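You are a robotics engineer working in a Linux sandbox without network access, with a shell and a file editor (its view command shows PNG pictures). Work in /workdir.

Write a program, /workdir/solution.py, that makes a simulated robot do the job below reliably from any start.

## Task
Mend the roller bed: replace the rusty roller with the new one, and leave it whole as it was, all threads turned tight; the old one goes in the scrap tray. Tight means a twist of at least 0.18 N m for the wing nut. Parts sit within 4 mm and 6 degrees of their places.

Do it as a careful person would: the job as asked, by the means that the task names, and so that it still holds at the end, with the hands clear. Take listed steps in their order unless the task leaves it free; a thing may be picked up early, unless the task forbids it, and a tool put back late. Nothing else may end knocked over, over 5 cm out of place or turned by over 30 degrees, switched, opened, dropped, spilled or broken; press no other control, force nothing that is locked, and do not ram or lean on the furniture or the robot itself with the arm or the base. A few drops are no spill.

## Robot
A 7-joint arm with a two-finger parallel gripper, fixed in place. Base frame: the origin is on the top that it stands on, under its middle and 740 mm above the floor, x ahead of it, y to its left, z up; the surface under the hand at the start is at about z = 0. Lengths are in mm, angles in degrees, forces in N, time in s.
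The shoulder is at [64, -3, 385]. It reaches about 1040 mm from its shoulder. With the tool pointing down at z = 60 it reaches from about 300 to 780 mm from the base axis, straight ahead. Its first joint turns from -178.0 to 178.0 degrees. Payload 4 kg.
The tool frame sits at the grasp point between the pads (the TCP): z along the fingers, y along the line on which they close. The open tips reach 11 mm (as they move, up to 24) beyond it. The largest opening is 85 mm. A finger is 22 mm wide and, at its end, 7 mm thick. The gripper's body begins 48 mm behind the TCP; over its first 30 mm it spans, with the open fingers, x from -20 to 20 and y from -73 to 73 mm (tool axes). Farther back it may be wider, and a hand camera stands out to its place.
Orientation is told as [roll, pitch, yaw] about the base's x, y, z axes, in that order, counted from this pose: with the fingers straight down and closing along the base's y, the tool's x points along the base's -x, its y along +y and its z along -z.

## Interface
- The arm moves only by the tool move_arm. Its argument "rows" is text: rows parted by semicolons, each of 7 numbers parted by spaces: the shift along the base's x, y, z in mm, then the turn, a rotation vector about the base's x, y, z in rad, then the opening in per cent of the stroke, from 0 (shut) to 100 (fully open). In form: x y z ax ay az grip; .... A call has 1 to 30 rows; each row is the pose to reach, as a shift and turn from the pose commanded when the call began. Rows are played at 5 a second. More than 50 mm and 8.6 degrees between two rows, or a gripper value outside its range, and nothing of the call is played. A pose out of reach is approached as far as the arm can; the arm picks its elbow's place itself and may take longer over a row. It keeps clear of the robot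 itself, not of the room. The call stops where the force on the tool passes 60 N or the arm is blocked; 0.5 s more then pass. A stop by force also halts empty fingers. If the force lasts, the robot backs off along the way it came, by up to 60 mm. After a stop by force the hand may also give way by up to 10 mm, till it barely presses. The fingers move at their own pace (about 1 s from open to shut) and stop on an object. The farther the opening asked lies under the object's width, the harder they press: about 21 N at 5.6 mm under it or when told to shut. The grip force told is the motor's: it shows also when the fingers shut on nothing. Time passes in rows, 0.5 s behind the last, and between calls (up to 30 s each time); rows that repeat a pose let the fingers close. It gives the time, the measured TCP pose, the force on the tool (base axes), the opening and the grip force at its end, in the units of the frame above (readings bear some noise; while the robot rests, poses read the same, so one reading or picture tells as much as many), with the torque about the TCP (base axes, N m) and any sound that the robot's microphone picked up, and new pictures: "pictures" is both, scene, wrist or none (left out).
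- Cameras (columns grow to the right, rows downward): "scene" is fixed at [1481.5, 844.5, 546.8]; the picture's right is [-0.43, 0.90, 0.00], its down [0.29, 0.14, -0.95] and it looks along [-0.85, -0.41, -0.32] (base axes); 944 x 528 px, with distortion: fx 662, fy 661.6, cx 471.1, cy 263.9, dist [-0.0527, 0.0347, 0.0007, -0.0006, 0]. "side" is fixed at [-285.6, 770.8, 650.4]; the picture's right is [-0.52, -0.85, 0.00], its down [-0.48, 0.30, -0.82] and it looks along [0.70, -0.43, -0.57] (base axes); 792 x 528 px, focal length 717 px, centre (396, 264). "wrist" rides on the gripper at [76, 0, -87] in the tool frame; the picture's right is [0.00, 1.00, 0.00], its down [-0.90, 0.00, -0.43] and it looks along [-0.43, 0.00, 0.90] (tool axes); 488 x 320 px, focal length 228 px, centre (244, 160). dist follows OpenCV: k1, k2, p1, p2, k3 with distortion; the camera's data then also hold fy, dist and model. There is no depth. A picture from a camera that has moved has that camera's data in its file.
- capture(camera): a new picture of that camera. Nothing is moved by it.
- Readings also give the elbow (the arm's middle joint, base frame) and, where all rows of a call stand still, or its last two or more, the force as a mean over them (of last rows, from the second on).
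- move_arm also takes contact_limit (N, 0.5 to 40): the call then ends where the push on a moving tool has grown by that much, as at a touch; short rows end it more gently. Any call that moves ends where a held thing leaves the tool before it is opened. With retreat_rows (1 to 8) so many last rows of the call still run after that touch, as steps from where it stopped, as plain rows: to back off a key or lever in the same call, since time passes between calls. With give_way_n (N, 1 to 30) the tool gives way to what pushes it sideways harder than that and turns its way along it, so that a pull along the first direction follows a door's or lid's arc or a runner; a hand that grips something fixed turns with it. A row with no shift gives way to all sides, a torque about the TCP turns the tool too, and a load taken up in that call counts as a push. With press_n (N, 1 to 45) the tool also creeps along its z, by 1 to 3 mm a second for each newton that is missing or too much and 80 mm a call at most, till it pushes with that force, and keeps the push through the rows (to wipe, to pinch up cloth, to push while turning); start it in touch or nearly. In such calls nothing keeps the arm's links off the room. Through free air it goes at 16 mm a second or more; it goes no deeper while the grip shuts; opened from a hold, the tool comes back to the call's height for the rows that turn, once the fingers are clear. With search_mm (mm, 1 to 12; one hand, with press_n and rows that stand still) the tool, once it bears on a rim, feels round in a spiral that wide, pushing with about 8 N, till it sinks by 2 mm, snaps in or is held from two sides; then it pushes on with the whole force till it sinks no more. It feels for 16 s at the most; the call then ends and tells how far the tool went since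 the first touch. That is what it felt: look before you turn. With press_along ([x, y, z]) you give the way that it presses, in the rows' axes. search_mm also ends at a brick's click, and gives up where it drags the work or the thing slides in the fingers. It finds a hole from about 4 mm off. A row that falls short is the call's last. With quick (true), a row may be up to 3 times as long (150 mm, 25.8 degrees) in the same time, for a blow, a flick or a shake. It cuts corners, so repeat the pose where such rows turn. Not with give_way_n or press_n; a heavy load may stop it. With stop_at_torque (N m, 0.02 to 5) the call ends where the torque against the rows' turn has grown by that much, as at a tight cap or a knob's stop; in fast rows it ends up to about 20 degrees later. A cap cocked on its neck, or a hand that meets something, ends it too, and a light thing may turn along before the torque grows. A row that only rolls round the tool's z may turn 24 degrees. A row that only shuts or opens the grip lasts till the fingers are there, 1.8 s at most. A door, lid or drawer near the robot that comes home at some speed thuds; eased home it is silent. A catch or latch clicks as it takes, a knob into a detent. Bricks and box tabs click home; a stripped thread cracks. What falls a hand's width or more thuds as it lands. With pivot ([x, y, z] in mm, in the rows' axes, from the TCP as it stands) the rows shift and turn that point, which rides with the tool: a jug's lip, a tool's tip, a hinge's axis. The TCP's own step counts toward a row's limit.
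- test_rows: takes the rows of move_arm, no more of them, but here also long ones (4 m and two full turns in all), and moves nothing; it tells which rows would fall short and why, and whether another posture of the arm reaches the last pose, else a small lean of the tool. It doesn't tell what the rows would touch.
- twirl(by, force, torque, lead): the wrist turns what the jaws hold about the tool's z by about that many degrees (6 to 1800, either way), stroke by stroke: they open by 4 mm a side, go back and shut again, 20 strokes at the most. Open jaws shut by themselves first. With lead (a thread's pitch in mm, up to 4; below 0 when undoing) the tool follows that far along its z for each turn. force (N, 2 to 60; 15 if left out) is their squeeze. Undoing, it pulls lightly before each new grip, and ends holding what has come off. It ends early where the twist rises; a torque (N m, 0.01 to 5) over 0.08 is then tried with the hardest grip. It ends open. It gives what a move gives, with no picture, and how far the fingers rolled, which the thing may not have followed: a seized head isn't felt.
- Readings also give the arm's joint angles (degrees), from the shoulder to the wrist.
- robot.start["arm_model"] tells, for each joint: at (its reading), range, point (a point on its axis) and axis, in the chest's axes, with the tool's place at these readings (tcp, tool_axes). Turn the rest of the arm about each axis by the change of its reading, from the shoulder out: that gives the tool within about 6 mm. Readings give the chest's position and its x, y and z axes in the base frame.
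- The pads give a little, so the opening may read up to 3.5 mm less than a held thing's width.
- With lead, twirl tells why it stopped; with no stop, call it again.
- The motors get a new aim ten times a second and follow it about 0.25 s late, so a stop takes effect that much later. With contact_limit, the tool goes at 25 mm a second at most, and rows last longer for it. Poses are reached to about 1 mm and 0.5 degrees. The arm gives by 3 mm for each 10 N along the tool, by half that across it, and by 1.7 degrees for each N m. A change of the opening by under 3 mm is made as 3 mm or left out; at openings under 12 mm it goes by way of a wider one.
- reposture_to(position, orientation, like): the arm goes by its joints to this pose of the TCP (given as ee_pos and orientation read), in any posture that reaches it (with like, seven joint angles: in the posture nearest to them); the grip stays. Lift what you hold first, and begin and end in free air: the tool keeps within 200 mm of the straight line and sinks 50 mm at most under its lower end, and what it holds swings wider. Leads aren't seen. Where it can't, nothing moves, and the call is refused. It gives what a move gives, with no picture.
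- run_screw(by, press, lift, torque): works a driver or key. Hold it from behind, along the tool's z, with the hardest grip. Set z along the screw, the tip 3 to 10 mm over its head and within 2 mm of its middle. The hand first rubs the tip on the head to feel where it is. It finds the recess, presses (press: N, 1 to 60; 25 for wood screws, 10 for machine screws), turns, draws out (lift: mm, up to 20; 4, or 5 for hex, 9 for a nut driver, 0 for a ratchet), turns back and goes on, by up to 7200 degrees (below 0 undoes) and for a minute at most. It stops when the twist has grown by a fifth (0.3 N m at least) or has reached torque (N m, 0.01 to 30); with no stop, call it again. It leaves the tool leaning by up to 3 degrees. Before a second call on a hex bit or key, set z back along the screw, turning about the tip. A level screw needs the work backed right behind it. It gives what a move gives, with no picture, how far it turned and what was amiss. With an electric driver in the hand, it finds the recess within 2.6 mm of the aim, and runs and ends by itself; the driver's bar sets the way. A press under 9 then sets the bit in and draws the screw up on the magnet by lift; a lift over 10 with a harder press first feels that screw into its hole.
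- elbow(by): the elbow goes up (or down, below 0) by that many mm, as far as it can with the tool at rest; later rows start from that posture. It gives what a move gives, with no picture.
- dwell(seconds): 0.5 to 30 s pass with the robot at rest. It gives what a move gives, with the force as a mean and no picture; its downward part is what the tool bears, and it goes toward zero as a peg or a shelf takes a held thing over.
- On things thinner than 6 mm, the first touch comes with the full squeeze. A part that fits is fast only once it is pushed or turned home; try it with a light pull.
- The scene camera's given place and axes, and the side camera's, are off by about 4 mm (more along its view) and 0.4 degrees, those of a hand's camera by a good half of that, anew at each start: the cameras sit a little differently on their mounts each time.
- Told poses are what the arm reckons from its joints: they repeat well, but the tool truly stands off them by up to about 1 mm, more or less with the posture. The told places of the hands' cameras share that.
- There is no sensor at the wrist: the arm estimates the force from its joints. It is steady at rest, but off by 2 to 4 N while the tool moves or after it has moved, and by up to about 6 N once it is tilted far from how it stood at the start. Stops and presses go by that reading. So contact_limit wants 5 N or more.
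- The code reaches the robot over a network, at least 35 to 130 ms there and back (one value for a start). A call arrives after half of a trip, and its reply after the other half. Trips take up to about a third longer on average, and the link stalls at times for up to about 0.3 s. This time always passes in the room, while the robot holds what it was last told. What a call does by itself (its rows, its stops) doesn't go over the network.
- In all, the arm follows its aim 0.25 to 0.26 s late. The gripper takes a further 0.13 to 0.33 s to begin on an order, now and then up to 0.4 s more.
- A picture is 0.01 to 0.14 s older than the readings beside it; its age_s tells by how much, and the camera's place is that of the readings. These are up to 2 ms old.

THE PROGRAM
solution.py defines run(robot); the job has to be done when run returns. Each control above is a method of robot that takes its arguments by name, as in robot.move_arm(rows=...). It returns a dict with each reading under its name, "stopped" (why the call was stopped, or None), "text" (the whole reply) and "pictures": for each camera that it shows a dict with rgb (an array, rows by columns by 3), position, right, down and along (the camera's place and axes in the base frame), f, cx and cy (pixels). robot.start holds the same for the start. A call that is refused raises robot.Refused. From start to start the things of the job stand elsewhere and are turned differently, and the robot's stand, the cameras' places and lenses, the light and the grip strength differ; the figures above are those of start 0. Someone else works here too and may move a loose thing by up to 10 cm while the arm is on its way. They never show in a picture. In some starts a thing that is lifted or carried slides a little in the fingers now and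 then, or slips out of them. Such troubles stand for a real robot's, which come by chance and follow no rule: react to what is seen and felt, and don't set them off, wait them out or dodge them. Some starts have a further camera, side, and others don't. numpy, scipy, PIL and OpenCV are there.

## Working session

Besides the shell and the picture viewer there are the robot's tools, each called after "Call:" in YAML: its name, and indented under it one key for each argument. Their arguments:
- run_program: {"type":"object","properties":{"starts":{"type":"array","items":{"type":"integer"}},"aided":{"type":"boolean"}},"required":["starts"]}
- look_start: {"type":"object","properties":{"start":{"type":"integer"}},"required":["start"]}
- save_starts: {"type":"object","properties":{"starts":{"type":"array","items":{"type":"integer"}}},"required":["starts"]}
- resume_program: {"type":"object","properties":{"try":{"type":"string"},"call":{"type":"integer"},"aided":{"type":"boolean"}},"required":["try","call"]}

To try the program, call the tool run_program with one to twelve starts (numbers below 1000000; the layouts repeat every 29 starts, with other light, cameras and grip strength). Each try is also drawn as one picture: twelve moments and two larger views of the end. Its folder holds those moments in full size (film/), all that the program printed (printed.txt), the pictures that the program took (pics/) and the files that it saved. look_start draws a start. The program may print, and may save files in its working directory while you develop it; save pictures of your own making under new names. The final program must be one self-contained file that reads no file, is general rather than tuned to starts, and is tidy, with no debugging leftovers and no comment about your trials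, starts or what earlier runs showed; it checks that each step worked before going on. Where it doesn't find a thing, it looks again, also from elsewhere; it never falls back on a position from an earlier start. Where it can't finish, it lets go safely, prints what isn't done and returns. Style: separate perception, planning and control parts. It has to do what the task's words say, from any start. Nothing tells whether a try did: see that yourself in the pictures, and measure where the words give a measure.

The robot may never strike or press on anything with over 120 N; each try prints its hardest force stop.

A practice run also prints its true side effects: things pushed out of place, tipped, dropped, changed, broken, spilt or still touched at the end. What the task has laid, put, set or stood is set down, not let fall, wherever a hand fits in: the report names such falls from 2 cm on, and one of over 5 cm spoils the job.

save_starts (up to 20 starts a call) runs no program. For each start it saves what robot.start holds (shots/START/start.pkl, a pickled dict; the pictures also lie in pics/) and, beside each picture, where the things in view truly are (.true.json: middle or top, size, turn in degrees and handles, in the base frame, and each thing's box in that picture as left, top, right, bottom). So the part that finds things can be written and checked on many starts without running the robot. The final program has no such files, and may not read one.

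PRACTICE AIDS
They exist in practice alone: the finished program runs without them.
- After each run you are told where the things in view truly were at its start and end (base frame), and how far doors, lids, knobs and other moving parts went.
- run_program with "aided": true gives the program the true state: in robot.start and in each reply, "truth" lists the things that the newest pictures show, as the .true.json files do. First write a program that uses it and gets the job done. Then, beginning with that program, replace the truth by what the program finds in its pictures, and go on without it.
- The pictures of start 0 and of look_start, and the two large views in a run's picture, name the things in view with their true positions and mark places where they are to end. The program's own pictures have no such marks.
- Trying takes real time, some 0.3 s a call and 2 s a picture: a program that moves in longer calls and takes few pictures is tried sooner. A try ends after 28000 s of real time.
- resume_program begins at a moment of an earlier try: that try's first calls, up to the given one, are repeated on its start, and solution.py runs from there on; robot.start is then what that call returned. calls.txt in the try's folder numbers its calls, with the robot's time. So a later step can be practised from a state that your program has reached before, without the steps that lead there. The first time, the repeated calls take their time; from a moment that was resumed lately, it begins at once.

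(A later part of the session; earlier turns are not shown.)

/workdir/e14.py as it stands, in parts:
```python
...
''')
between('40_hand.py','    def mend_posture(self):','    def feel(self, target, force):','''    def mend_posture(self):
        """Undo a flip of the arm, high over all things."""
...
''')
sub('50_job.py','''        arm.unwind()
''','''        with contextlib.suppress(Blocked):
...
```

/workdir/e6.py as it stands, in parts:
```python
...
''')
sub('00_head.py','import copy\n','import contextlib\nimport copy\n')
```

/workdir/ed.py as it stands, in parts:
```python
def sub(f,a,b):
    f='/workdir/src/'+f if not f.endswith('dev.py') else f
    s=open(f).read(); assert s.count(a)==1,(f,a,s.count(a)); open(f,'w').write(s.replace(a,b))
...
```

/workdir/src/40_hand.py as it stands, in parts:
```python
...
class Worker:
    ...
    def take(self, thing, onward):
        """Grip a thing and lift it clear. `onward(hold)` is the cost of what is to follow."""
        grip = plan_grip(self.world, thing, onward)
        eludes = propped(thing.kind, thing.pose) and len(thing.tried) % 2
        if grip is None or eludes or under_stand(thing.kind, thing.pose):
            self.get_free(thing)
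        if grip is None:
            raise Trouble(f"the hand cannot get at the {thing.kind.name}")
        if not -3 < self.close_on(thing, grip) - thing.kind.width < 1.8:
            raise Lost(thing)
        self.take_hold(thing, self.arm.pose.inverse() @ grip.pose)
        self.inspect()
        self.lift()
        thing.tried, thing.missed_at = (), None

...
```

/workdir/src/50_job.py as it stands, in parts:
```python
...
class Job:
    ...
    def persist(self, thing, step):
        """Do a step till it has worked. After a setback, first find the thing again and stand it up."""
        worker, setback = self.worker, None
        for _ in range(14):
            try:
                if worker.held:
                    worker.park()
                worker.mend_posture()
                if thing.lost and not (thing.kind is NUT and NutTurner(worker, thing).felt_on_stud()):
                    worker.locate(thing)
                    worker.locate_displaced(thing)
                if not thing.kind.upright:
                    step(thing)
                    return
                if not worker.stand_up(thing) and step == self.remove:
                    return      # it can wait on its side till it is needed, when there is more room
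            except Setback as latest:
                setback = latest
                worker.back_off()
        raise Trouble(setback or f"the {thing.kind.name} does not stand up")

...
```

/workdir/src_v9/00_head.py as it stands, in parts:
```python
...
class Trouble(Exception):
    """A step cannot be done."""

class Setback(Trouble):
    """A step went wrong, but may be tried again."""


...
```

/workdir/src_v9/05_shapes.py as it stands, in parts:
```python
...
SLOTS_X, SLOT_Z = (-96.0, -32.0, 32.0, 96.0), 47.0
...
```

```bash
cd /workdir && sed -n 1,330p src/20_plan.py
```

```text
# ======================================================================================
# Planning: reach, room and paths
# ======================================================================================

TOOL_DOWN = np.diag([-1.0, 1.0, -1.0])
SHOULDER, UPPER_ARM, FOREARM, WRIST_TO_TCP = np.array([60.0, 0.0, 385.0]), 420.0, 314.0, 309.5
EASY_REACH, MOST_REACH, MOST_WRIST_ANGLE, MOST_WRIST_BEND, MOST_LEAN = 700.0, 722.0, 135.0, 115.0, 64.0
FAR_OUT = 730.0         # beyond this the arm brakes badly on its way down
MAST_BEARING = 103.0    # beyond this the stand's mast is in the way of the upper arm
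HOVER, HIGH_UP = 45.0, 370.0
SAG = 10.0              # how far a long part may slide down in the fingers while it is carried
MOST_OFF_MIDDLE = 55.0  # a part that is held farther from its middle swings down in the fingers


def bearing(point):
    return float(np.degrees(np.arctan2(point[1] - SHOULDER[1], point[0] - SHOULDER[0])))


def hand_down(point, heading):
    """The tool pointing down, with its camera side toward `heading`."""
    return Pose(point, turn("z", heading + 180) @ TOOL_DOWN)


def wrist_angle(tool):
    """About how far the last joint stands from the middle of its range."""
    return wrap(tool.yaw - bearing(tool.p))


def wrist_place(tool):
    """Where the wrist is as seen from the shoulder, and how near the robot's body lets it come there."""
    wrist = tool.backed(WRIST_TO_TCP).p
    return wrist - SHOULDER, float(np.interp(bearing(wrist), (45, 115, 150, 180), (262, 330, 330, 300)))


def wrist_joints(tool):
    """How the wrist stands while the elbow is up: its roll, its bend and the turn of the hand."""
    wrist = wrist_place(tool)[0]
    reach = np.linalg.norm(wrist)
    fold = np.arccos(np.clip((reach ** 2 + FOREARM ** 2 - UPPER_ARM ** 2) / (2 * reach * FOREARM), -1, 1))
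    slope = np.degrees(np.arctan2(np.hypot(*wrist[:2]), -wrist[2]) - fold)
    R = (turn("z", bearing(wrist + SHOULDER)) @ turn("y", -slope) @ hand_down(wrist, 0).R).T @ tool.R
    return np.degrees([np.arctan2(R[1, 2], -R[0, 2]), np.arccos(np.clip(R[2, 2], -1, 1)), np.arctan2(R[2, 1], R[2, 0])])


def straightened(tool):
    """The hand brought upright by the shortest turn."""
    axis = np.cross(tool.R[:, 2], (0, 0, -1))
    return tool.swung(tool.p, Rotation.from_rotvec(axis / np.sinc(1 - tool.tilt / 180)).as_matrix())


def strain(tool):
    """How hard a pose is for the arm: 0 if easy, infinite if it is out of reach."""
    wrist, least = wrist_place(tool)
    reach, out, angle = np.linalg.norm(wrist), np.hypot(*wrist[:2]), abs(wrist_angle(tool))
    if out < least or reach > MOST_REACH or angle > MOST_WRIST_ANGLE:
        return np.inf
    return (0.5 * max(0.0, reach - EASY_REACH) + 0.3 * max(0.0, least + 30 - out) + 0.5 * max(0.0, angle - 100)
            + 20 * max(0.0, bearing(wrist + SHOULDER) - MAST_BEARING))


def leans(tool):
    """Whether the hand leans so far that the arm, left to itself, would drop its elbow."""
    return tool.tilt < 160


def may_flip_wrist(tool):
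    """Low near the base the wrist passes through its straight position; with the elbow aside it comes out flipped."""
    return np.hypot(*wrist_place(tool)[0][:2]) < 440 and tool.p[2] < 200


def within_reach(tool):
    """A pose, brought toward upright and shifted in or out as far as the arm needs."""
    while leans(tool) and wrist_joints(tool)[1] > MOST_WRIST_BEND:
        tool = tool.toward(straightened(tool), 0.02)
    wrist, least = wrist_place(tool)
    out = np.hypot(*wrist[:2])
    wanted = np.clip(out, least - 5, np.sqrt(max((MOST_REACH + 5) ** 2 - wrist[2] ** 2, least ** 2)))
    return tool.shifted(wrist * (1, 1, 0) * (wanted / out - 1))


SIGHT_LINE = Solids([Box((-3, -3, 15), (3, 3, 115), Pose((0, 0, 12), turn("y", 142)))])     # from pads to camera
FOREARM_ROOM = Solids([Box.standing(170, 170, 100)])                                        # over the wrist


class World:
    """What is known of the work place."""

    def __init__(self):
        self.bed = self.bench = None
        self.fixed, self.things, self.blocked = list(STAND_BOXES), [], []

    def boxes(self, *without):
        return self.fixed + [box for thing in self.things if thing not in without for box in thing.boxes]

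    def knockable(self, thing):
        """The loose parts that a falling thing could knock aside and that cannot be mistaken for it."""
        return [other for other in self.things if other.kind.width and not other.seated and not thing.kind.small
                and other.kind.name != thing.kind.name and not (other.kind.round and thing.kind.round)]

    def leeway(self, points):
        """How far points lie within the strip along the bed that the wrist keeps to, off what is behind the bench."""
        return 340 - np.abs(self.bed.local(points)[..., 1])

    def obstacles(self, *without):
        """All that the hand has to keep clear of, the bench top included."""
        return Solids(self.boxes(*without) + [Box.standing(4000, 4000, 0, foot=-100)])

    def room_map(self, boxes):
        """For each cell of the bench, how far it lies from the boxes and from the bed as a whole."""
        return self.bench.room_map(boxes + moved([Box.standing(GUIDE_SIZE[0], 2 * RAIL_Y, RAIL_TOP)], self.bed))

    def hazard_map(self, thing):
        """For each cell, the cost of carrying a thing a mm over it: least over bare bench far from its edge."""
        over_others, bounce = (8.0, 70.0) if thing.kind.small else (2.0, 130.0)
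        return 1 + over_others * (self.room_map(self.boxes(thing)) < 20) + 8 * ramp(self.bench.edge, bounce, 20)


def line(start, end, step=30.0):
    """Poses along a straight move."""
    count = int(max(1, np.ceil(start.distance(end) / step), np.ceil(start.angle(end) / 7)))
    return [start.toward(end, k / count) for k in range(1, count + 1)]


def arc(start, end, step=30.0, bulge=0.0):
    """Poses along a move around the shoulder that turns the wrist the way its range allows."""
    swing = wrap(bearing(end.p) - bearing(start.p))
    spin = swing + wrist_angle(end) - wrist_angle(start)

    def swung(pose, around, about):
        return Pose(SHOULDER + turn("z", around) @ (pose.p - SHOULDER), turn("z", about) @ pose.R)

    rest = swung(end, -swing, -spin)
    radius = max(np.linalg.norm((pose.p - SHOULDER)[:2]) for pose in (start, end))
    length = np.hypot(start.distance(rest), np.radians(swing) * radius) + 2.5 * abs(bulge)
    count = int(max(1, np.ceil(length / step), np.ceil((abs(spin) + start.angle(rest)) / 7)))
    aside = bulge * np.cross((0, 0, 1), end.p - start.p) / max(start.distance(end), 100)
    return [within_reach(swung(start.toward(rest, t), swing * t, spin * t).shifted(aside * np.sin(np.pi * t)))
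            for t in np.arange(1, count + 1) / count]


def sweep(start, end, step, bulge):
    """An arc; with the hand upright if leaning would bend the wrist to its end, or near straight, where it flips."""
    poses = arc(start, end, step, bulge)
    if leans(start) or leans(end):
        bends = [wrist_joints(pose)[1] for pose in [start] + poses]
        if min(bends) < min(30, bends[0], bends[-1]) - 3 or max(bends) > max(110, bends[0], bends[-1]) + 3:
            first, last = straightened(start), straightened(end)
            poses = line(start, first) + arc(first, last, step, bulge) + line(last, end)
    return [within_reach(pose) for pose in poses]


def cheapest(options, *tests):
    """Of (cost, option) pairs, the one whose cost is least when the tests have added theirs, or else (inf, None).

    The tests are dear, so each is put only to the option that is the cheapest so far.
    """
    queue = [(cost, index, 0) for index, (cost, _) in enumerate(options)]
    heapq.heapify(queue)
    while queue and queue[0][0] < np.inf:
        cost, index, passed = queue[0]
        if passed == len(tests):
            return cost, options[index][1]
        heapq.heapreplace(queue, (cost + tests[passed](options[index][1]), index, passed + 1))
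    return np.inf, None


def tightness(gap, least, easy):
    """The cost of a gap: 0 from `easy` on, infinite below `least`."""
    return np.inf if gap < least else 4.0 * max(0.0, easy - gap)


def plan_route(world, held, start, end, riding):
    """The legs of a low and free way between two poses: up, across and down; short ones if the hand leans far."""
    riding, obstacles, low = Solids(riding), world.obstacles(held), max(start.p[2], end.p[2])
    wanted = np.clip(min(riding.gap(start, obstacles), riding.gap(end, obstacles)) - 0.5, 4, 10)

    def across(height, bulge, step):
        return sweep(start.at_height(height), end.at_height(height), step, bulge)

    def extra(way):
        poses = [within_reach(start.at_height(way[0]))] + across(*way, 12)
        return 10 * tightness(min(riding.gap(pose, obstacles) for pose in poses), 0, wanted)

    detours = {bulge: 0.5 * abs(bulge) for bulge in range(-100, 101, 25)}
    if held:    # a long part that fell on the bed's outer rail could glance off it and over the bench's edge
        hazard = world.hazard_map(held) + (0 if held.kind.small else 10 * ramp(world.bench.edge, 200, 100))
        for bulge in detours:
            points = np.array([pose.p for pose in [start.at_height(low)] + across(low, bulge, 12)])
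            detours[bulge] += 0.3 * world.bench.at(hazard, points[1:]) @ np.linalg.norm(np.diff(points, axis=0), axis=1)
    _, way = cheapest([(rise + cost, (low + rise, bulge)) for rise in range(0, max(int(440 - low), 1), 10)
                       for bulge, cost in detours.items()], extra)
    if way is None:
        raise Blocked("there is no free way for the hand")
    top_start, top_end = start.at_height(way[0]), end.at_height(way[0])
    down = line(top_end, end, 30 if np.linalg.norm((end.p - SHOULDER)[:2]) < FAR_OUT else 6)
    legs = [(start, top_start, line(start, top_start)), (top_start, top_end, across(*way, 30)), (top_end, end, down)]
    legs = [[within_reach(pose) for pose in poses] for begin, finish, poses in legs if not begin.near(finish, 0.2, 0.1)]
    if min(start.tilt, end.tilt) < 135:
        legs = [leg[i:i + 4] for leg in legs for i in range(0, len(leg), 4)]
    return legs


def free_height(world, thing, pose):
    """How far over a pose a thing is free of all else, such as a stud that runs through it."""
    body, obstacles = Solids(thing.kind.boxes), world.obstacles(thing)
    heights = np.arange(35.0, 140.0, 2.0)
    return next((height for height in heights if body.gap(pose.raised(height), obstacles) > 5), HOVER)


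def open_above(body, pose, obstacles):
    """Whether a body can come straight down to a pose."""
    return all(body.gap(pose.raised(height), obstacles) > 3 for height in (20, 45, 70, 95, 130))


def under_stand(kind, pose):
    """Whether a thing would catch under the plate of the robot's stand on its way up."""
    return Solids(kind.boxes).gap(pose.at_height(70), Solids(STAND_BOXES)) < 0


def plan_look(point, distance, heading, riding, obstacles):
    """A pose from which the hand camera sees a point, with the hand as near in line with `heading` as may be."""
    options, riding = [], Solids(riding)
    outward = turn("z", bearing(point))
    for spin, lean, more in itertools.product(range(-180, 180, 30), (0, -12, 12, -24, -36), (0, 40, 80, 130, 200)):
        axes = outward @ turn("y", lean) @ outward.T @ hand_down(point, heading + spin).R
        tool = Pose(point, axes).backed(distance + more)
        cost = 0.2 * abs(wrap(spin, 180)) + 0.02 * abs(wrist_angle(tool)) + 2 * abs(lean) + 0.5 * more
        options.append((cost + strain(tool), tool))
    return cheapest(options, lambda tool: tightness(riding.gap(tool, obstacles), 12, 12))[1]


# ======================================================================================
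# Planning: grips and places
# ======================================================================================

@dataclass
class Grip:
    """A way to take a thing: its pose, turned as its symmetry allows, and its pose in the tool's frame."""
    pose: Pose
    hold: Pose
    opening: float

    @property
    def tool(self):
        return self.pose @ self.hold.inverse()


def usual_hold(kind, flip=0, along=0.0, higher=0.0, pitch=0.0):
    """A thing's pose in the tool's frame; `flip` is 180 for the hand the other way round."""
    x, y, z = np.add(kind.grip, (along, 0, higher))
    return hand_down((-x if flip and kind.symmetric else x, y, z), flip).turned("y", pitch).inverse()


def leaning_holds(kind):
    """(cost, hold) for a toppled nut, with its wing tips in the lower corners of the pads.

    The hand leans one way to take it, and ends leaning the other way when the nut is to stand.
    It can lean less far to its camera's side.
    """
    holds = []
    for cost, flip, way, last_lean in ((0, 180, 1, 42), (40, 0, -1, 55)):
        tool = hand_down((0, 0, 0), flip).turned("y", way * (kind.standing.tilt - release_tilt(kind) - last_lean))
        corner = np.array([-11.0 * way, 0, tip_reach(kind.width)])
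        shift = -tool(corner + (3.5 * way, 0, -3.3))[0], 0, -tool(corner)[2]
        holds.append((cost, tool.shifted(shift).inverse()))
    return holds


def release_tilt(kind):
    """The tilt at which a toppled part is let go to stand up. One that is upside down first gets to its side."""
    return max(30.0, kind.standing.tilt - (90 if kind.small else MOST_LEAN - 1))


def usual_opening(kind):
    return kind.width + (14 if kind.round else 18)


def rolled(kind, pose):
    """(cost, pose) for the poses of a thing that differ only by a roller's turn about its axis."""
    return [(1.5 * abs(roll), pose.turned("x", roll)) for roll in (range(-39, 40, 3) if kind.round else [0])]


def alike(kind, pose):
    """(cost, pose) for the poses in which a thing looks the same. Bars keep their way round if they can."""
    flips = [(0, pose)] + [(250 if kind in (GUIDE, BRIDGE) else 10, pose.turned("z", 180))] * kind.symmetric
    return [(cost + more, other) for cost, flipped in flips for more, other in rolled(kind, flipped)]


def unrolled(pose):
    """A frame turned upright about its x."""
    return pose.turned("x", -np.degrees(np.arctan2(pose.R[2, 1], pose.R[2, 2])))


def level(kind, pose):
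    """A thing's pose, without a roller's turn about its axis."""
    return unrolled(pose) if kind.round else pose


def hand_cost(tool, opening, obstacles):
    """The cost of bringing the open hand to a pose along its axis. Its boxes are generous, so they may just touch."""
    hand = Solids(hand_boxes(opening))
    room = min(hand.gap(tool.backed(back), obstacles) + 0.1 * back for back in (0, 15, 30, HOVER))
    return tightness(room, -2.5, 5.0) + 100 * max(0.0, 1.0 - room)


def pinching_cost(tool, width, opening, obstacles):
    """Infinite if the fingers would catch something else as they shut on a thing. A stud may run through its middle."""
    tip = tip_reach(width)
    swept = [Box((-11, side * 6, tip - 38), (11, side * opening / 2, tip)) for side in (-1, 1)]
    return tightness(Solids(swept).gap(tool, obstacles), -2.5, -2.5)


def leaning_cost(world, tool, obstacles):
    """The cost of leaning the hand far: for the room that the forearm needs and the ranges of the wrist's joints."""
    wrist = tool.backed(WRIST_TO_TCP).p
    joints = np.unwrap([wrist_joints(at) for at in line(straightened(tool).raised(HOVER), tool)], period=360, axis=0)
    return (tightness(FOREARM_ROOM.gap(Pose(wrist), obstacles), 0, 30) + tightness(world.leeway(wrist), 0, 60)
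            + tightness(joints[:, 1].min(), 12, 30) + tightness(MOST_WRIST_BEND - joints[:, 1].max(), 0, 10)
            + tightness(185 - np.abs(joints).max(), 0, 35))


def taking_cost(world, kind, tool, opening, obstacles):
    """The cost of a tool pose for taking a thing, but for the arm's strain."""
    cost = pinching_cost(tool, kind.width, opening, obstacles) or hand_cost(tool, opening, obstacles)
    return cost + (leaning_cost(world, tool, obstacles) if cost < np.inf and tool.tilt < 150 and not kind.round else 0)


def usual_holds(kind, shifts):
```

```bash
cd /workdir && sed -n 330,622p src/20_plan.py
```

```text
def usual_holds(kind, shifts):
    """(cost, hold) for the ways to hold a thing with the hand about upright."""
    along_cost, height_cost = (1, 2) if kind.round else (4, 20)
    return [(1.5 * abs(askew) + along_cost * abs(along) + height_cost * higher + 2.5 * abs(pitch),
             usual_hold(kind, flip, along, higher, pitch).turned("z", askew))
            for flip, askew, along, higher, pitch in itertools.product(
                (0, 180), (0, -15, 15, -30, 30) if kind is NUT else (0,), shifts,
                (0, 5) if kind.round else (0, 2.5), (0, -10, 10, -20, 20))]


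def repeating_cost(thing, tool):
    """The cost of a tool pose near those in which the fingers have failed to take a thing."""
    return 250 * sum(tool.distance(other) < 24 for other in thing.tried)


def plan_grip(world, thing, onward):
    """The best free grip of a thing, or None. `onward(hold)` is the cost of what is to follow."""
    kind, obstacles, options, later = thing.kind, world.obstacles(thing), [], {}
    holds = usual_holds(kind, (0,) if thing.seated else kind.shifts)
    holds += leaning_holds(kind) if kind.upright is NUT else []
    for cost, hold in holds:
        for more, pose in rolled(kind, thing.pose):
            tool = pose @ hold.inverse()
            more += strain(tool) + strain(tool.backed(HOVER)) + repeating_cost(thing, tool)
            options += [(cost + more + 2 * less, Grip(pose, hold, usual_opening(kind) - less)) for less in (0, 4, 8)]

    def extra(grip):
        cost = taking_cost(world, kind, grip.tool, grip.opening, obstacles)
        cost += 60 * (SIGHT_LINE.gap(grip.tool, obstacles) < 0)
        if cost < np.inf and grip.hold not in later:
            later[grip.hold] = min(400.0, onward(grip.hold))
        return cost + later.get(grip.hold, 0.0)

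    return cheapest(options, extra)[1]


def plan_setting(world, thing, hold, goal):
    """The cost and the pose, alike to `goal`, in which a held thing is best set down."""
    obstacles, tool = world.obstacles(thing), hold.inverse()
    options = [(cost + strain(pose @ tool) + strain((pose @ tool).raised(70)), pose)
               for cost, pose in alike(thing.kind, goal)]
    return cheapest(options, lambda pose: hand_cost(pose @ tool, thing.kind.width + 10, obstacles))


def free_places(world, thing, kind, near, boxes, step, yaws):
    """(cost, level pose) for the places on the bench that have room for a thing and a short, safe way to them."""
    bench, room, hazard = world.bench, world.room_map(boxes), world.hazard_map(thing)
    centres = disc(world.bed.p, bench.REACH - 40, step)
    centres = centres[(bench.at(room, centres) > 15) & (bench.at(bench.edge, centres) > 20)]
    ways = near.p + (centres - near.p)[:, None] * np.linspace(0, 1, 24)[:, None]
    far = np.linalg.norm((centres - near.p)[:, :2], axis=1) * bench.at(hazard, ways).mean(1)
    far += STUD_TOP * bench.at(hazard, centres) + 2 * np.maximum(0, 80 - world.leeway(centres))
    poses = with_yaws(centres, near.yaw + yaws)
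    half = np.max([box.points().max(0) for box in kind.boxes], 0)
    spine = placed(poses, grid(np.linspace(-1, 1, 13) * (half[0] - half[1] / 2), [0], [0]))
    spare_room, spare_edge = (bench.at(distances, spine).min(1) - half[1] for distances in (room, bench.edge))
    bare = bench.at(bench.bare, spine).mean(1)
    costs = (np.add.outer(far, 0.6 * np.abs(yaws)).ravel()
             + 10 * np.maximum(0, 32 - spare_room) + 4 * np.maximum(0, 50 - spare_edge) + 400 * (1 - bare))
    fit = (spare_room > 7) & (spare_edge > 12) & (bare > 0.6)
    return [(cost, (*row, kind.lying_z)) for cost, row in zip(costs[fit], poses[fit])]


def places_on_bed(world, kind, near):
    """(cost, level pose) for a side guide that lies across the outer rollers, or the bridge across the guides."""
    poses = [Pose.flat(end * x, 0, 90, GUIDE_TOP) for x in range(55, 106, 10) for end in (-1, 1) if kind is BRIDGE]
    for first, last, shift in grid(range(-60, 61, 15), range(-60, 61, 15), range(-32, 33, 16)) if kind is GUIDE else ():
        yaw = np.degrees(np.arctan2(last - first, SLOTS_X[-1] - SLOTS_X[0]))
        poses.append(Pose.flat(0, (first + last) / 2, yaw, SLOT_Z + ROLLER_RADIUS) @ Pose((shift, 0, 0)))
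    poses = [(300 + 2 * abs(wrap(pose.yaw, 90)), world.bed @ pose.turned("z", flip))
             for pose in poses for flip in (0, 180)]
    return [(cost + pose.distance(near), (*pose.p[:2], pose.yaw, pose.p[2])) for cost, pose in poses]


def retaking_cost(world, kind, pose, obstacles, holds=None):
    """The cost of taking a thing from a pose in one of some holds; by default with the hand upright."""
    holds = holds or [(0, usual_hold(kind, flip)) for flip in (0, 180)]
    tools = [(cost, pose @ hold.inverse()) for cost, hold in holds]
    return cheapest([(cost + strain(tool) + strain(tool.raised(90)), tool) for cost, tool in tools],
                    lambda tool: taking_cost(world, kind, tool, usual_opening(kind) - 4, obstacles))[0]


def awkward_frame(thing):
    """However a thing is rolled: an upright frame in its middle, and its corners in that frame."""
    corners = thing.pose(thing.kind.boxes[0].points())
    frame = Pose(corners.mean(0), unrolled(thing.pose).R)
    return frame, frame.local(corners)


def plan_any_grip(world, thing):
    """A Grip from above, or None, for a thing that offers none of the usual ones. It may turn as the fingers shut."""
    kind, obstacles, (frame, corners), grips = thing.kind, world.obstacles(thing), awkward_frame(thing), []
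    top = corners[:, 2].max()
    heights = np.maximum(top + np.array((-9, -3, 3, 6) if kind.round else (-2, 4, 11)), NUT.grip[2] - frame.p[2])
    shifts = (0, -4, 4, -8, 8) if kind.small else np.linspace(-0.65, 0.65, 13) * kind.reach
    spots = [(along, height, kind.round and kind.width) for along in shifts for height in set(heights)]
    spots += [(end * (ROLLER_BODY / 2 + 21), heights[1], AXLE_WIDTH) for end in (-1, 1) if kind.round]
    for yaw, (along, height, width), pitch, roll in itertools.product(
            range(0, 360, 15 if kind.small else 180), spots, (0, -12, 12, -24, 24, -36, 36), (0, -12, 12)):
        tool = hand_down(turn("z", yaw) @ (along, 0, height), yaw).turned("y", pitch).turned("x", roll)
        width, tool = width or np.ptp(tool.local(corners)[:, 1]), frame @ tool
        cost = 40 * abs(along) / kind.reach + 3 * (height - heights.min()) + abs(pitch) + 3 * abs(roll) + strain(tool)
        cost += 60 * (abs(along) > MOST_OFF_MIDDLE) + repeating_cost(thing, tool)
        grips += [(cost + more, (Grip(thing.pose, tool.inverse() @ thing.pose, width + spare), width))
                  for more, spare in ((0, 20), (12, 12), (33, 5))]
    _, best = cheapest(grips, lambda option: pinching_cost(option[0].tool, option[1], option[0].opening, obstacles),
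                       lambda option: hand_cost(option[0].tool, option[0].opening, obstacles))
    return best and best[0]


def can_lift(thing, grip):
    return abs(thing.pose.local(grip.tool.p)[0]) < MOST_OFF_MIDDLE and not under_stand(thing.kind, thing.pose)


def plan_freeing(world, thing, grip):
    """The tool's pose, or None, for leaving a thing in the open. If it cannot be lifted, it is to be drawn there."""
    kind, obstacles, (frame, corners) = thing.kind, world.obstacles(thing), awkward_frame(thing)
    tool = (frame.inverse() @ grip.tool).raised(-corners[:, 2].min() - kind.lying_z)
    width = min(grip.opening, np.ptp(tool.local(corners)[:, 1]))
    riding, start = Solids(hand_boxes(width) + moved(kind.boxes, grip.hold)), grip.tool.raised(3)
    under = [other for other in world.things if other.kind.small and riding.gap(start, Solids(other.boxes)) < 2]
    beside = world.obstacles(thing, *under)     # it may slide off a nut that it has fallen on
    least = min(riding.gap(start, beside), 2) - 0.5
    holds = [(abs(along) + 5 * abs(pitch), usual_hold(kind, flip, along, pitch=pitch))
             for flip in (0, 180) for along in kind.shifts for pitch in (0, -20, 20)]

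    def place_cost(place):
        pose = Pose.flat(*place)
        if strain(pose @ tool) == np.inf or under_stand(kind, pose):
            return np.inf
        return (hand_cost(pose @ tool, grip.opening, obstacles) + 2 * retaking_cost(world, kind, pose, obstacles, holds)
                + 5 * max(0.0, 40 - pose.distance(frame)))

    def way_cost(place):
        way = [] if can_lift(thing, grip) else line(start, (Pose.flat(*place) @ tool).raised(3), 8)
        return np.inf if any(riding.gap(at, beside) < least for at in way) else 0.0

    yaws = np.arange(-90, 91, 30 if kind.small else 10)
    places = free_places(world, thing, kind, frame, world.boxes(thing) + world.blocked, 8, yaws)
    if not can_lift(thing, grip):       # or lengthwise, just so far that its middle comes free
        middles = [frame((shift, 0, 0)) for shift in range(-150, 151, 10)]
        places += [(900, (*middle[:2], frame.yaw, kind.lying_z))
                   for middle in middles if world.bench.at(world.bench.edge, middle[None])[0] > 60]
    _, place = cheapest(places, place_cost, way_cost)
    return place and Pose.flat(*place) @ tool


def plan_parking(world, thing, near, holds):
    """The cost and the place on the bench, or None, where a thing in one of the holds is best set down.

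    It leaves room for the others and for the hand at each of them.
    """
    kind, others = thing.kind, [other for other in world.things if other is not thing]
    waiting = [box for other in others if other.parking for box in moved(other.kind.boxes, other.parking)]
    hands = Solids([box for other in others if other.kind.width for pose in (other.pose, other.parking) if pose
                    for box in moved(finger_boxes(usual_opening(other.kind)), pose @ usual_hold(other.kind).inverse())])
    boxes = world.boxes(*([] if thing.seated else [thing])) + waiting + world.blocked
    obstacles, on_the_way = Solids(boxes), world.obstacles(*[other for other in world.things if other.seated], thing)
    body, hand = Solids(kind.boxes), Solids(hand_boxes(usual_opening(kind)))
    ridings = {hold: Solids(hand_boxes(kind.width) + moved(kind.boxes, hold)) for _, hold in holds}

    def tool_at(place, hold):
        return Pose.flat(*place) @ hold.inverse()

    @functools.lru_cache(maxsize=None)
    def must_climb(x, y, yaw, hold):
        way = arc(near.at_height(STUD_TOP + 10) @ hold.inverse(), tool_at((x, y, yaw, STUD_TOP + 10), hold), 40)
        return any(ridings[hold].gap(at, on_the_way) < 5 for at in way)

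    @functools.lru_cache(maxsize=None)
    def body_cost(place):
        pose = Pose.flat(*place)
        if body.gap(pose, hands) < 5 or not open_above(body, pose, obstacles):
            return np.inf
        if kind.upright:
            return 2 * retaking_cost(world, kind, pose, obstacles, kind.small and leaning_holds(kind))
        return 0.0 if thing.seated else min(300.0, retaking_cost(world, kind, pose, obstacles))

    def reach_cost(option):
        tool = tool_at(*option)
        farther = tool.shifted(8 * unit((tool.p - SHOULDER) * (1, 1, 0)))
        return strain(tool) + strain(farther) if strain(tool.raised(130)) < np.inf else np.inf

    def way_cost(option):
        (x, y, yaw, _), hold = option
        return 500 * (thing.seated and must_climb(x // 24 * 24 + 12, y // 24 * 24 + 12, yaw // 15 * 15 + 7.5, hold))

    def room_cost(option):
        tool = tool_at(*option)
        return 2 * tightness(min(hand.gap(at, obstacles) for at in (tool, tool.raised(HOVER))), 6, 20)

    if thing.seated:
        step, yaws = 8, np.arange(-120, 121, 30 if kind is NUT else 7.5)
    else:
        step, yaws = 16, np.arange(-180, 180, 15)
    options = [(cost + more, (place, hold))
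               for cost, place in free_places(world, thing, kind, near, boxes, step, yaws) for more, hold in holds]
    cost, best = cheapest(options, reach_cost, way_cost, room_cost, lambda option: body_cost(option[0]))
    return cost, best and Pose.flat(*best[0])


def plan_waiting(world, bars, nuts):
    """Choose where the parts that come off the bed will wait; the long ones first, in the order that suits best."""
    @functools.lru_cache(maxsize=None)
    def choose(order):
        """The cost and the places if the things choose in this order."""
        if not order:
            return 0.0, {}
        thing, (total, places) = order[-1], choose(order[:-1])
        for other in bars + nuts:
            other.parking = places.get(other)
        holds = [(8 * abs(pitch), usual_hold(thing.kind, flip, pitch=pitch))
                 for flip in (0, 180) for pitch in (0, -20, 20)]
        holds = [(cost + strain(thing.pose @ hold.inverse()), hold) for cost, hold in holds]
        cost, place = plan_parking(world, thing, thing.pose, [pair for pair in holds if pair[0] < np.inf])
        return total + cost, {**places, thing: place}

    _, order = cheapest([(choose(order)[0], order) for order in itertools.permutations(bars)],
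                        lambda order: choose(order + tuple(nuts))[0] - choose(order)[0])
    if order is None:
        raise Trouble("there is no room on the bench for the parts")
    for thing, place in choose(order + tuple(nuts))[1].items():
        thing.parking = place


def tipping_hold(kind, hold):
    """Where a held, toppled part will stand, in the tool's frame, if it is let go well past its tipping point."""
    down = unit(-kind.standing.R[2] * (1, 1, 0))
    spin = Rotation.from_rotvec(np.radians(release_tilt(kind)) * np.cross((0, 0, 1), down)).as_matrix()
    _, half_width, height = kind.upright.boxes[0].high
    return hold @ kind.standing @ Pose().swung(half_width * down, spin).raised(max(0.0, -height * spin[2, 2])).inverse()


def tipping_drop(kind, hold):
    """How far over the bench a toppled part still is when the leaning hand gets down to it."""
    hand = moved(hand_boxes(kind.width), tipping_hold(kind, hold).inverse())
    return max(0.0, -min(box.points()[:, 2].min() for box in hand))


def tipping_cost(kind, hold):
    """Infinite if a toppled part cannot be stood up in this hold."""
    if tipping_hold(kind, hold).tilt < 180 - MOST_LEAN:
        return np.inf
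    return tightness(-tipping_drop(kind, hold), -8 if kind.small or kind.upturned else -2, 0)


def drawn_back(tool):
    """A leaning hand, moved level away from what it held."""
    return tool.shifted(-30 * tool.R[:, 2] * (1, 1, 0))


def plan_tipping(world, thing, hold):
    """Where a toppled part in this hold is to stand up, and the tool's pose for that; None if there is no room."""
    kind, upright, boxes = thing.kind, thing.kind.upright, world.boxes(thing) + world.blocked
    near, obstacles = thing.pose @ kind.standing, Solids(boxes)
    body, hand = Solids(upright.boxes), Solids(hand_boxes(kind.width + 7))
    height = max(1.5, tipping_drop(kind, hold)) if kind.small else 0.0
    tools = [Pose.flat(0, 0, flip, height) @ tipping_hold(kind, hold.turned("z", flip)).inverse()
             for flip in (0, 180)[:1 + kind.symmetric]]

    def extra(option):
        pose = Pose.flat(*option[0])
        tool, over = pose @ option[1], 10.0 * (pose.p[2] > 0)
        cost = strain(tool) + strain(drawn_back(tool)) + strain(drawn_back(tool).raised(110))
        if cost == np.inf or body.gap(pose.raised(over), obstacles) < 7 or not open_above(body, pose, obstacles):
            return np.inf
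        gaps = [hand.gap(at.raised(up), obstacles) for at in (tool, drawn_back(tool)) for up in (over, HOVER)]
        cost += tightness(min(gaps), 6, 20)
        if cost < np.inf:
            cost += leaning_cost(world, drawn_back(tool), obstacles)
        return cost + (retaking_cost(world, upright, pose, obstacles) if cost < np.inf else 0)

    places = places_on_bed(world, upright, near)
    if kind.small or not kind.upturned:     # the upturned bridge is held so low that a finger has to pass under it
        places += free_places(world, thing, upright, near, boxes, 12, np.arange(-180, 180, 10))
    _, best = cheapest([(cost, (row, tool)) for cost, row in places for tool in tools], extra)
    return best and (Pose.flat(*best[0]), Pose.flat(*best[0]) @ best[1])


def plan_scrapping(world, roller, hold, tray):
    """The cost and the pose in which a held roller is let go in the tray, as low as the leaning hand allows."""
    hand, body, tool = Solids(hand_boxes(roller.kind.width + 8)), Solids(ROLLER_BOXES), hold.inverse()
    obstacles, around, walls = world.obstacles(roller), Solids(world.boxes(roller, tray)), Solids(tray.boxes[:4])
    options = []
    for along, across, yaw in itertools.product((0, -8, 8, -16, 16, -22, 22), range(-32, 33, 8), (0, -10, 10)):
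        goal = tray.pose @ Pose.flat(along, across, yaw, TRAY_FLOOR + ROLLER_RADIUS)
        cost = abs(along) + 0.5 * abs(across) + 2 * abs(yaw) + tightness(body.gap(goal, walls), 2.5, 12)
        if cost < np.inf and open_above(body, goal, around):
            options += [(cost + more + strain(pose @ tool) + strain((pose @ tool).raised(HOVER)), pose)
                        for more, pose in alike(roller.kind, goal)]
    options = [(cost + 4 * lift, pose.raised(lift))
               for cost, pose in options if cost < np.inf for lift in range(0, 18, 2)]
    return cheapest(options, lambda pose: tightness(hand.gap(pose @ tool, obstacles), 1.5, 3))
```

```bash
cd /workdir && cat > e15.py <<'EOF'
from ed import *
sub('00_head.py', '''class Setback(Trouble):
''', '''class Cornered(Trouble):
    """There is no room for the hand at a thing."""


class Setback(Trouble):
''')
sub('40_hand.py', '''raise Trouble(f"the hand cannot get at the {thing.kind.name}")''', '''raise Cornered(f"the hand cannot get at the {thing.kind.name}")''')
sub('50_job.py', '''        """Do a step till it has worked. After a setback, first find the thing again and stand it up."""
''', '''        """Do a step till it has worked. After a setback, first find the thing again and stand it up.

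        A part that has fallen awkwardly while it was taken off waits till it is needed, when there is more room.
        """
''')
sub('50_job.py', '''                    return      # it can wait on its side till it is needed, when there is more room
            except Setback as latest:
''', '''                    return
            except Cornered:
                if step == self.remove and thing.pose.p[2] < SLOT_Z:
                    return
                raise
            except Setback as latest:
''')
EOF
PYTHONPATH=. python3 e15.py && ./build.sh dev && grep -n "SLOT_Z\s*[,=]" src/05_shapes.py | head; sed -n 1,140p src/05_shapes.py; cat dev.py
```

```text
2556 solution.py
14:SLOTS_X, SLOT_Z = (-96.0, -32.0, 32.0, 96.0), 47.0


# ======================================================================================
# The shapes of the things. The bed's frame has x along the guides, its origin on the
# bench. A part's frame has x along it; its origin is under its middle, a roller's in it.
# ======================================================================================

RAIL_Y, RAIL_TOP, PIN_X, PIN_TOP = 95.0, 54.0, 132.5, 70.0
GUIDE_SIZE, BRIDGE_SIZE = (300.0, 24.0, 28.0), (216.0, 32.0, 30.0)
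PIN_HOLE_RADIUS, STUD_HOLE_RADIUS = 4.5, 5.15
GUIDE_TOP = RAIL_TOP + GUIDE_SIZE[2]
BRIDGE_TOP = GUIDE_TOP + BRIDGE_SIZE[2]
STUD_TOP, THREAD_TOP, PITCH = 127.0, 119.7, 1.25
SLOTS_X, SLOT_Z = (-96.0, -32.0, 32.0, 96.0), 47.0
ROLLER_RADIUS, ROLLER_BODY, ROLLER_LENGTH, AXLE_WIDTH = 19.0, 156.0, 200.0, 10.0
NUT_SIZE, HUB_TOP, WING_HALF, WING_TIP_Z = (40.0, 17.0, 21.7), 10.8, 1.9, 14.7
FOOT_RADIUS, HUB_RADIUS, BORE_RADIUS = 8.3, 6.8, 3.5
REST_SIZE = (130.0, 70.0, 8.0)
TRAY_SIZE, TRAY_FLOOR = (260.0, 130.0, 40.0), 4.0
LEAFLET_WIDTH, LEAFLET_DEPTH, LEAFLET_SHEET, LEAFLET_LEAN = 420.0, 193.0, 300.0, 27.7

# Seen from the side: the corners (x, z) of the half at x > 0, from the foot up.
GUIDE_PROFILE = [(0, 0), (150, 0), (150, 28), (0, 28)]
BRIDGE_PROFILE = [(0, 18), (82, 18), (82, 0), (108, 0), (108, 30), (0, 30)]
NUT_PROFILE = [(0, 0), (8.3, 0), (8, 2), (17.5, 6), (20, 12), (20, 17.5), (17.5, 21.7), (13.8, 21.7),
               (6.5, 11), (0, 11)]

FRAME_BOXES = ([Box.standing(GUIDE_SIZE[0], GUIDE_SIZE[1], RAIL_TOP, y=y) for y in (-RAIL_Y, RAIL_Y)]
               + [Box.standing(34, 274, 12, x=x) for x in (-127, 127)]
               + [Box.standing(8, 8, STUD_TOP, y=y) for y in (-RAIL_Y, RAIL_Y)]
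               + [Box.standing(8, 8, PIN_TOP, x, y) for x in (-PIN_X, PIN_X) for y in (-RAIL_Y, RAIL_Y)])
ROLLER_BOXES = [Box.standing(ROLLER_BODY + 4, 2 * ROLLER_RADIUS, ROLLER_RADIUS, foot=-ROLLER_RADIUS),
                Box.standing(ROLLER_LENGTH, AXLE_WIDTH, AXLE_WIDTH / 2, foot=-AXLE_WIDTH / 2)]
REST_BOXES = [Box.standing(*REST_SIZE)] + [Box.standing(17, 62, 20, x=x) for x in (-56.5, 56.5)]
TRAY_BOXES = ([Box.standing(TRAY_SIZE[0], 5, TRAY_SIZE[2], y=side * (TRAY_SIZE[1] - 5) / 2) for side in (-1, 1)]
              + [Box.standing(5, TRAY_SIZE[1], TRAY_SIZE[2], x=end * (TRAY_SIZE[0] - 5) / 2) for end in (-1, 1)]
              + [Box.standing(*TRAY_SIZE[:2], TRAY_FLOOR)])
LEAFLET_SLOPE = Pose(R=turn("x", -LEAFLET_LEAN))
LEAFLET_BOXES = [Box((-LEAFLET_WIDTH / 2, 0, 0), (LEAFLET_WIDTH / 2, 6, LEAFLET_SHEET), LEAFLET_SLOPE),
                 Box.standing(LEAFLET_WIDTH, LEAFLET_DEPTH - 100, 190, y=LEAFLET_DEPTH / 2 + 50)]
STAND_BOXES = [Box.standing(240, 436, 97, foot=55), Box.standing(230, 230, 55),
               Box.standing(70, 70, 900, -60, 170), Box.standing(110, 110, 420, x=60)]


def tip_reach(opening):
    """How far the finger tips stand beyond the TCP."""
    return float(np.interp(opening, (0, 24, 38, 50, 68, 85), (24, 24, 22.5, 20.5, 16.5, 11)))


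def finger_boxes(opening):
    """The fingers and their links, in the tool's frame."""
    half, tip = opening / 2, tip_reach(opening)
    boxes = [Box((-20, -58 - half / 3, -95), (20, 58 + half / 3, tip - 75))]
    for side in (-1, 1):
        boxes += [Box((-11, side * half, tip - 14), (11, side * (half + 7.5), tip)),
                  Box((-11, side * half, tip - 38), (11, side * (half + 13), tip - 14)),
                  Box((-18, side * (half + 1), tip - 46), (18, side * (half + 22), tip - 38)),
                  Box((-18, side * (half + 1), tip - 75), (18, side * (half + 32), tip - 46))]
    return boxes


def hand_boxes(opening):
    """The fingers, the gripper's body with what is mounted on it, and the wrist."""
    return finger_boxes(opening) + [Box((-20, -30, -76), (20, 30, -48)),
                                    Box((-62, -40, -150), (40, 40, -76)), Box((35, -16, -125), (100, 16, -80)),
                                    Box((0, -48, -170), (88, 48, -135)), Box((-55, -55, -365), (55, 55, -140))]


class Edges:
    """Points on the border of a patch that is bright in a tone, with the border's run and outward way."""

    def __init__(self, tone, points, runs, outs):
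        self.tone, self.points = tone, np.asarray(points, float)
        self.runs = np.broadcast_to(runs, self.points.shape).astype(float)
        self.outs = np.broadcast_to(outs, self.points.shape).astype(float)

    def only(self, keep):
        return Edges(self.tone, self.points[keep], self.runs[keep], self.outs[keep])

    def moved(self, pose):
        return Edges(self.tone, pose(self.points), self.runs @ pose.R.T, self.outs @ pose.R.T)

    def facing_away(self, eye):
        """The part whose side face is hidden from the eye, so that the border is a clean one."""
        return self.only(np.sum(unit(eye - self.points) * self.outs, 1) < 0.03)


def rectangle(tone, length, width, z, corner=3.0):
    """The sides and the ends of a level rectangle."""
    sides = grid(np.linspace(-1, 1, int(length / 4)) * (length / 2 - corner), [-width / 2, width / 2], [z])
    ends = grid([-length / 2, length / 2], np.linspace(-1, 1, int(width / 2.5)) * (width / 2 - corner), [z])
    return [Edges(tone, sides, (1, 0, 0), np.sign(sides) * (0, 1, 0)),
            Edges(tone, ends, (0, 1, 0), np.sign(ends) * (1, 0, 0))]


def circle(tone, centre, radius, hollow=False, count=16):
    angles = np.arange(count) * 2 * np.pi / count
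    rays = np.column_stack([np.cos(angles), np.sin(angles), 0 * angles])
    return Edges(tone, centre + radius * rays, np.cross((0, 0, 1), rays), -rays if hollow else rays)


def bar_outline(tone, size, holes, eye):
    return ([edges.facing_away(eye) for edges in rectangle(tone, *size)]
            + [circle(tone, (x, 0, size[2]), radius, hollow=True) for x, radius in holes])


def guide_outline(eye):
    holes = [(-PIN_X, PIN_HOLE_RADIUS), (0, STUD_HOLE_RADIUS), (PIN_X, PIN_HOLE_RADIUS)]
    return bar_outline("white", GUIDE_SIZE, holes, eye)


def bridge_outline(eye):
    return bar_outline("yellow", BRIDGE_SIZE, [(-RAIL_Y, STUD_HOLE_RADIUS), (RAIL_Y, STUD_HOLE_RADIUS)], eye)


def bed_outline(eye):
    """The edges of the whole bed that its nuts and bridge leave free."""
    seat = Pose.flat(0, 0, 90, GUIDE_TOP)
    outline = [edges.moved(seat) for edges in bar_outline("yellow", BRIDGE_SIZE, (), seat.local(eye))]
    for y in (-RAIL_Y, RAIL_Y):
        seat = Pose((0, y, RAIL_TOP))
        outline += [edges.only(np.abs(edges.points[:, 0]) > 35).moved(seat) for edges in guide_outline(seat.local(eye))]
    return outline


def roller_outline(tone, eye):
    """The two sides of a roller and the near halves of its end rims."""
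    def rays(angles):
        return np.column_stack([0 * angles, np.sin(angles), np.cos(angles)])

    toward, graze = np.arctan2(eye[1], eye[2]), np.arccos(min(1.0, ROLLER_RADIUS / np.hypot(eye[1], eye[2])))
    sides = np.repeat(rays(toward + np.array([-graze, graze])), 24, 0)
    along = np.tile(grid(np.linspace(-1, 1, 24) * (ROLLER_BODY / 2 - 4), [0], [0]), (2, 1))
    arc = rays(toward + np.linspace(-0.7, 0.7, 12) * graze)
    return ([Edges(tone, along + ROLLER_RADIUS * sides, (1, 0, 0), sides)]
            + [Edges(tone, ROLLER_RADIUS * arc + (end * ROLLER_BODY / 2, 0, 0), np.cross((1, 0, 0), arc), (end, 0, 0))
               for end in (-1, 1)])


def nut_outline(eye):


# ---- development logging ----
import time as _time, pickle as _pickle, traceback as _tb
np.set_printoptions(precision=1, suppress=True, linewidth=220)
_L = open('log.txt', 'w'); _C = open('all.txt', 'w'); _S = dict(depth=0, n=0, job=None, looks=[], ev=[])
def _log(*a): print('  ' * _S['depth'] + ' '.join(str(x) for x in a), file=_L, flush=True)
def _p(p):
    if p is None or p is False: return str(p)
    return '%s%s' % (p.p, Rotation.from_matrix(p.R).as_euler('xyz', degrees=True))
def _h(h): return 'None' if h is None else '%s%s' % (h.p, Rotation.from_matrix(TOOL_DOWN.T @ turn('z', 180) @ h.R).as_rotvec(degrees=True))
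_note = Arm.note
def _note2(self, r):
    _note(self, r); _S['n'] += 1
    print('#%d t%.1f' % (_S['n'] - 1, r['t']), _p(self.pose), 'aim', _p(getattr(self, 'aim', None)), 'F', r['force'], 'T', r['wrist_torque'], 'w', self.width, np.array(r['joint angles']).round(), (r['stopped'] or '')[:60], file=_C, flush=True)
    if _S['n'] > 1 and (r['stopped'] or r.get('sounds') or r.get('sound')):
        _log('#%d t%.0f' % (_S['n'] - 1, r['t']), self.pose.p, 'F', r['force'], 'Tz', self.twist, 'w', self.width, (r['stopped'] or '')[:110], r.get('sounds') or r.get('sound') or '')
Arm.note = _note2
_play = Arm.play
def _play2(self, *a, **k):
    r = _play(self, *a, **k)
    if not r and not self.reading['stopped']: _log('SHORT #%d' % (_S['n'] - 1), _p(self.pose), self.reading['text'][:420].replace('\n', ' | '))
    return r
Arm.play = _play2
_look = Arm.look
def _look2(self):
    v = _look(self); w = _S['job'].worker
    _S['looks'].append(dict(n=_S['n'] - 1, pic={k: x for k, x in self.reading['pictures']['wrist'].items() if k != 'rgb'}, mount=self.mount, tool=(self.pose.p, self.pose.R), width=self.width,
        truth=self.reading.get('truth'), held=w.held and w.held.kind.name, hold=w.held and (w.hold.p, w.hold.R)))
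    return v
Arm.look = _look2
def _true(kind, pose):
    T = _S['job'].arm.reading.get('truth') or []
    name = {'bridge': 'gauge bridge'}.get(kind.name, kind.name)
    if kind.upright: kind, pose = kind.upright, pose @ kind.standing
    T = [t for t in T if t['name'] == name]
    if not T or pose is None: return ''
    c = pose((0, 0, 0 if kind.round else kind.boxes[0].high[2] / 2))
    t = min(T, key=lambda t: np.linalg.norm(c - t['centre']))
    return 'ERR %s yaw %.1f tilt %s' % (c - t['centre'], wrap(pose.yaw - t['yaw'] - (0 if kind in (NUT, GUIDE) else 90), 180), t['tilt'])
def _wrap(cls, name, show=None):
    f = getattr(cls, name)
    def g(self, *a, **k):
        th = [x for x in a if isinstance(x, Thing)]
        _log('>', name, th[0].kind.name if th else '', '#%d' % (_S['n'] - 1)); _S['depth'] += 1
        if name in ('locate', 'stand_up', 'get_free'): _S['ev'].append('%s %s #%d' % (name, th[0].kind.name, _S['n'] - 1))
        if name == 'back_off': _S['ev'].append('back #%d' % (_S['n'] - 1))
        _S['q'] = 0
        try:
            r = f(self, *a, **k)
            if show: _log('=', show(self, r, *a))
            return r
        except Exception as e:
            _log('!', repr(e)); raise
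        finally: _S['depth'] -= 1
    setattr(cls, name, g)
def _after(cls, name, show):
    f = getattr(cls, name)
    def g(self, *a, **k):
        _S['q'] = 0; r = f(self, *a, **k); _log(name, '#%d' % (_S['n'] - 1), show(self, r, *a)); return r
    setattr(cls, name, g)
_fit = fit_edges
def fit_edges(*a, **k):
    r = _fit(*a, **k); _S['q'] = max(r[1], _S.get('q', 0)); return r
_after(Worker, 'inspect', lambda s, r: '%s q%.2f %s %s' % (r, _S['q'], _h(s.hold), _true(s.held.kind, s.arm.pose @ s.hold)))
_after(Worker, 'still_there', lambda s, r, t, g, d: '%s q%.2f %s %s' % (r, _S['q'], _p(g.pose), _true(t.kind, g.pose)))
_wrap(Worker, 'see_again', lambda s, r, t: 'q%.2f %s %s' % (_S['q'], t.seat and _p(t.seat.inverse() @ r), _true(t.kind, r)))
_after(NutTurner, 'rises', lambda s, r: '%s %s' % (r, s.arm.pose.p))
_after(NutTurner, 'grip', lambda s, r: '%s w%s' % (s.arm.pose.p - s.nut.seat.p, s.arm.width))
for _n in ('take', 'park', 'let_go', 'lift', 'stand_up', 'back_off', 'get_free'): _wrap(Worker, _n)
_unflip = Arm.reposture
def _unflip2(self, t):
    _S['ev'].append('REPOSTURE #%d' % (_S['n'] - 1)); _unflip(self, t)
Arm.reposture = _unflip2
_wrap(Worker, 'insert', lambda s, r, *a: r)
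_wrap(Worker, 'locate', lambda s, r, t: '%s %s %s' % ('TOPPLED' if t.kind.upright else '', _p(t.pose), _true(t.kind, t.pose)))
for _n in ('undo', 'put_on', 'tighten', 'felt_on_stud', 'reach', 'bring'): _wrap(NutTurner, _n, lambda s, r: r)
for _n in ('remove', 'scrap', 'fit', 'fasten', 'lay_in_tray'): _wrap(Job, _n)
_wrap(Job, 'survey', lambda s, r: '%s mount %s\n' % (_p(s.world.bed), s.arm.mount) + '\n'.join('    %s %s -> %s' % (t.kind.name, _p(t.pose), _p(t.parking)) for t in s.world.things))
_ch = Worker.check_hold
def _ch2(self):
    try: _ch(self)
    except Lost as e:
        _S['ev'].append('DROP %s #%d z%.0f' % (str(e)[4:16], _S['n'] - 1, self.arm.pose.p[2])); raise
Worker.check_hold = _ch2
def run(robot):
    _S['job'] = Job(robot)
    try: _S['job'].run()
    except Exception: print(_tb.format_exc()[-700:])
    print('; '.join(_S['ev']), 'calls', _S['n'], 't', _S['job'].arm.reading['t'])
    _pickle.dump(_S['looks'], open('looks.pkl', 'wb'))
```

Call:
run_program:
  starts: [403]
  aided: true

```text
start 403: the program ran to its end; ended at 1069 s after 577 calls; force stops 0; side effects: none; picture: runs/072_start403/film.png
truly, at the start (base frame, mm): roller middle [342.0, 229.0, 47.0], turned 45.0 degrees; roller middle [387.0, 274.0, 47.0], turned 45.0 degrees; new roller middle [276.0, 418.0, 19.0], turned 158.0 degrees; roller middle [478.0, 365.0, 47.0], turned 45.0 degrees; side guide middle [477.0, 230.0, 68.0], turned 45.0 degrees; side guide middle [343.0, 364.0, 68.0], turned 45.0 degrees; gauge bridge middle [410.0, 297.0, 97.0], turned 45.0 degrees; wing nut middle [477.0, 230.0, 123.0], turned 45.0 degrees; wing nut middle [343.0, 364.0, 123.0], turned 45.0 degrees; rusty roller middle [433.0, 320.0, 47.0], turned 45.0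 degrees; bed scrap top [652.0, 588.0, 4.0], turned 18.0 degrees
truly, at the end (base frame, mm): roller middle [342.0, 229.0, 47.0], turned 45.0 degrees; roller middle [387.0, 274.0, 47.0], turned 45.0 degrees; new roller middle [431.0, 320.0, 47.0], turned -135.0 degrees; roller middle [478.0, 365.0, 47.0], turned 45.0 degrees; side guide middle [478.0, 230.0, 68.0], turned 45.0 degrees; side guide middle [343.0, 365.0, 68.0], turned 45.0 degrees; gauge bridge middle [410.0, 298.0, 97.0], turned 45.0 degrees; wing nut middle [477.0, 230.0, 123.0], turned -101.0 degrees; wing nut middle [343.0, 364.0, 123.0], turned 101.0 degrees; rusty roller middle [670.0, 593.0, 23.0], turned 17.0 degrees; bed scrap top [652.0, 588.0, 4.0], turned 18.0 degrees; leaflet middle [98.0, 507.0, 133.0], turned 50.0 degrees
The roller bed is mended.
REPOSTURE #12; DROP wing nut is  #190 z164; back #190; locate wing nut #192; stand_up wing nut #201; locate wing nut #222; back #575 calls 578 t 1069.2
```

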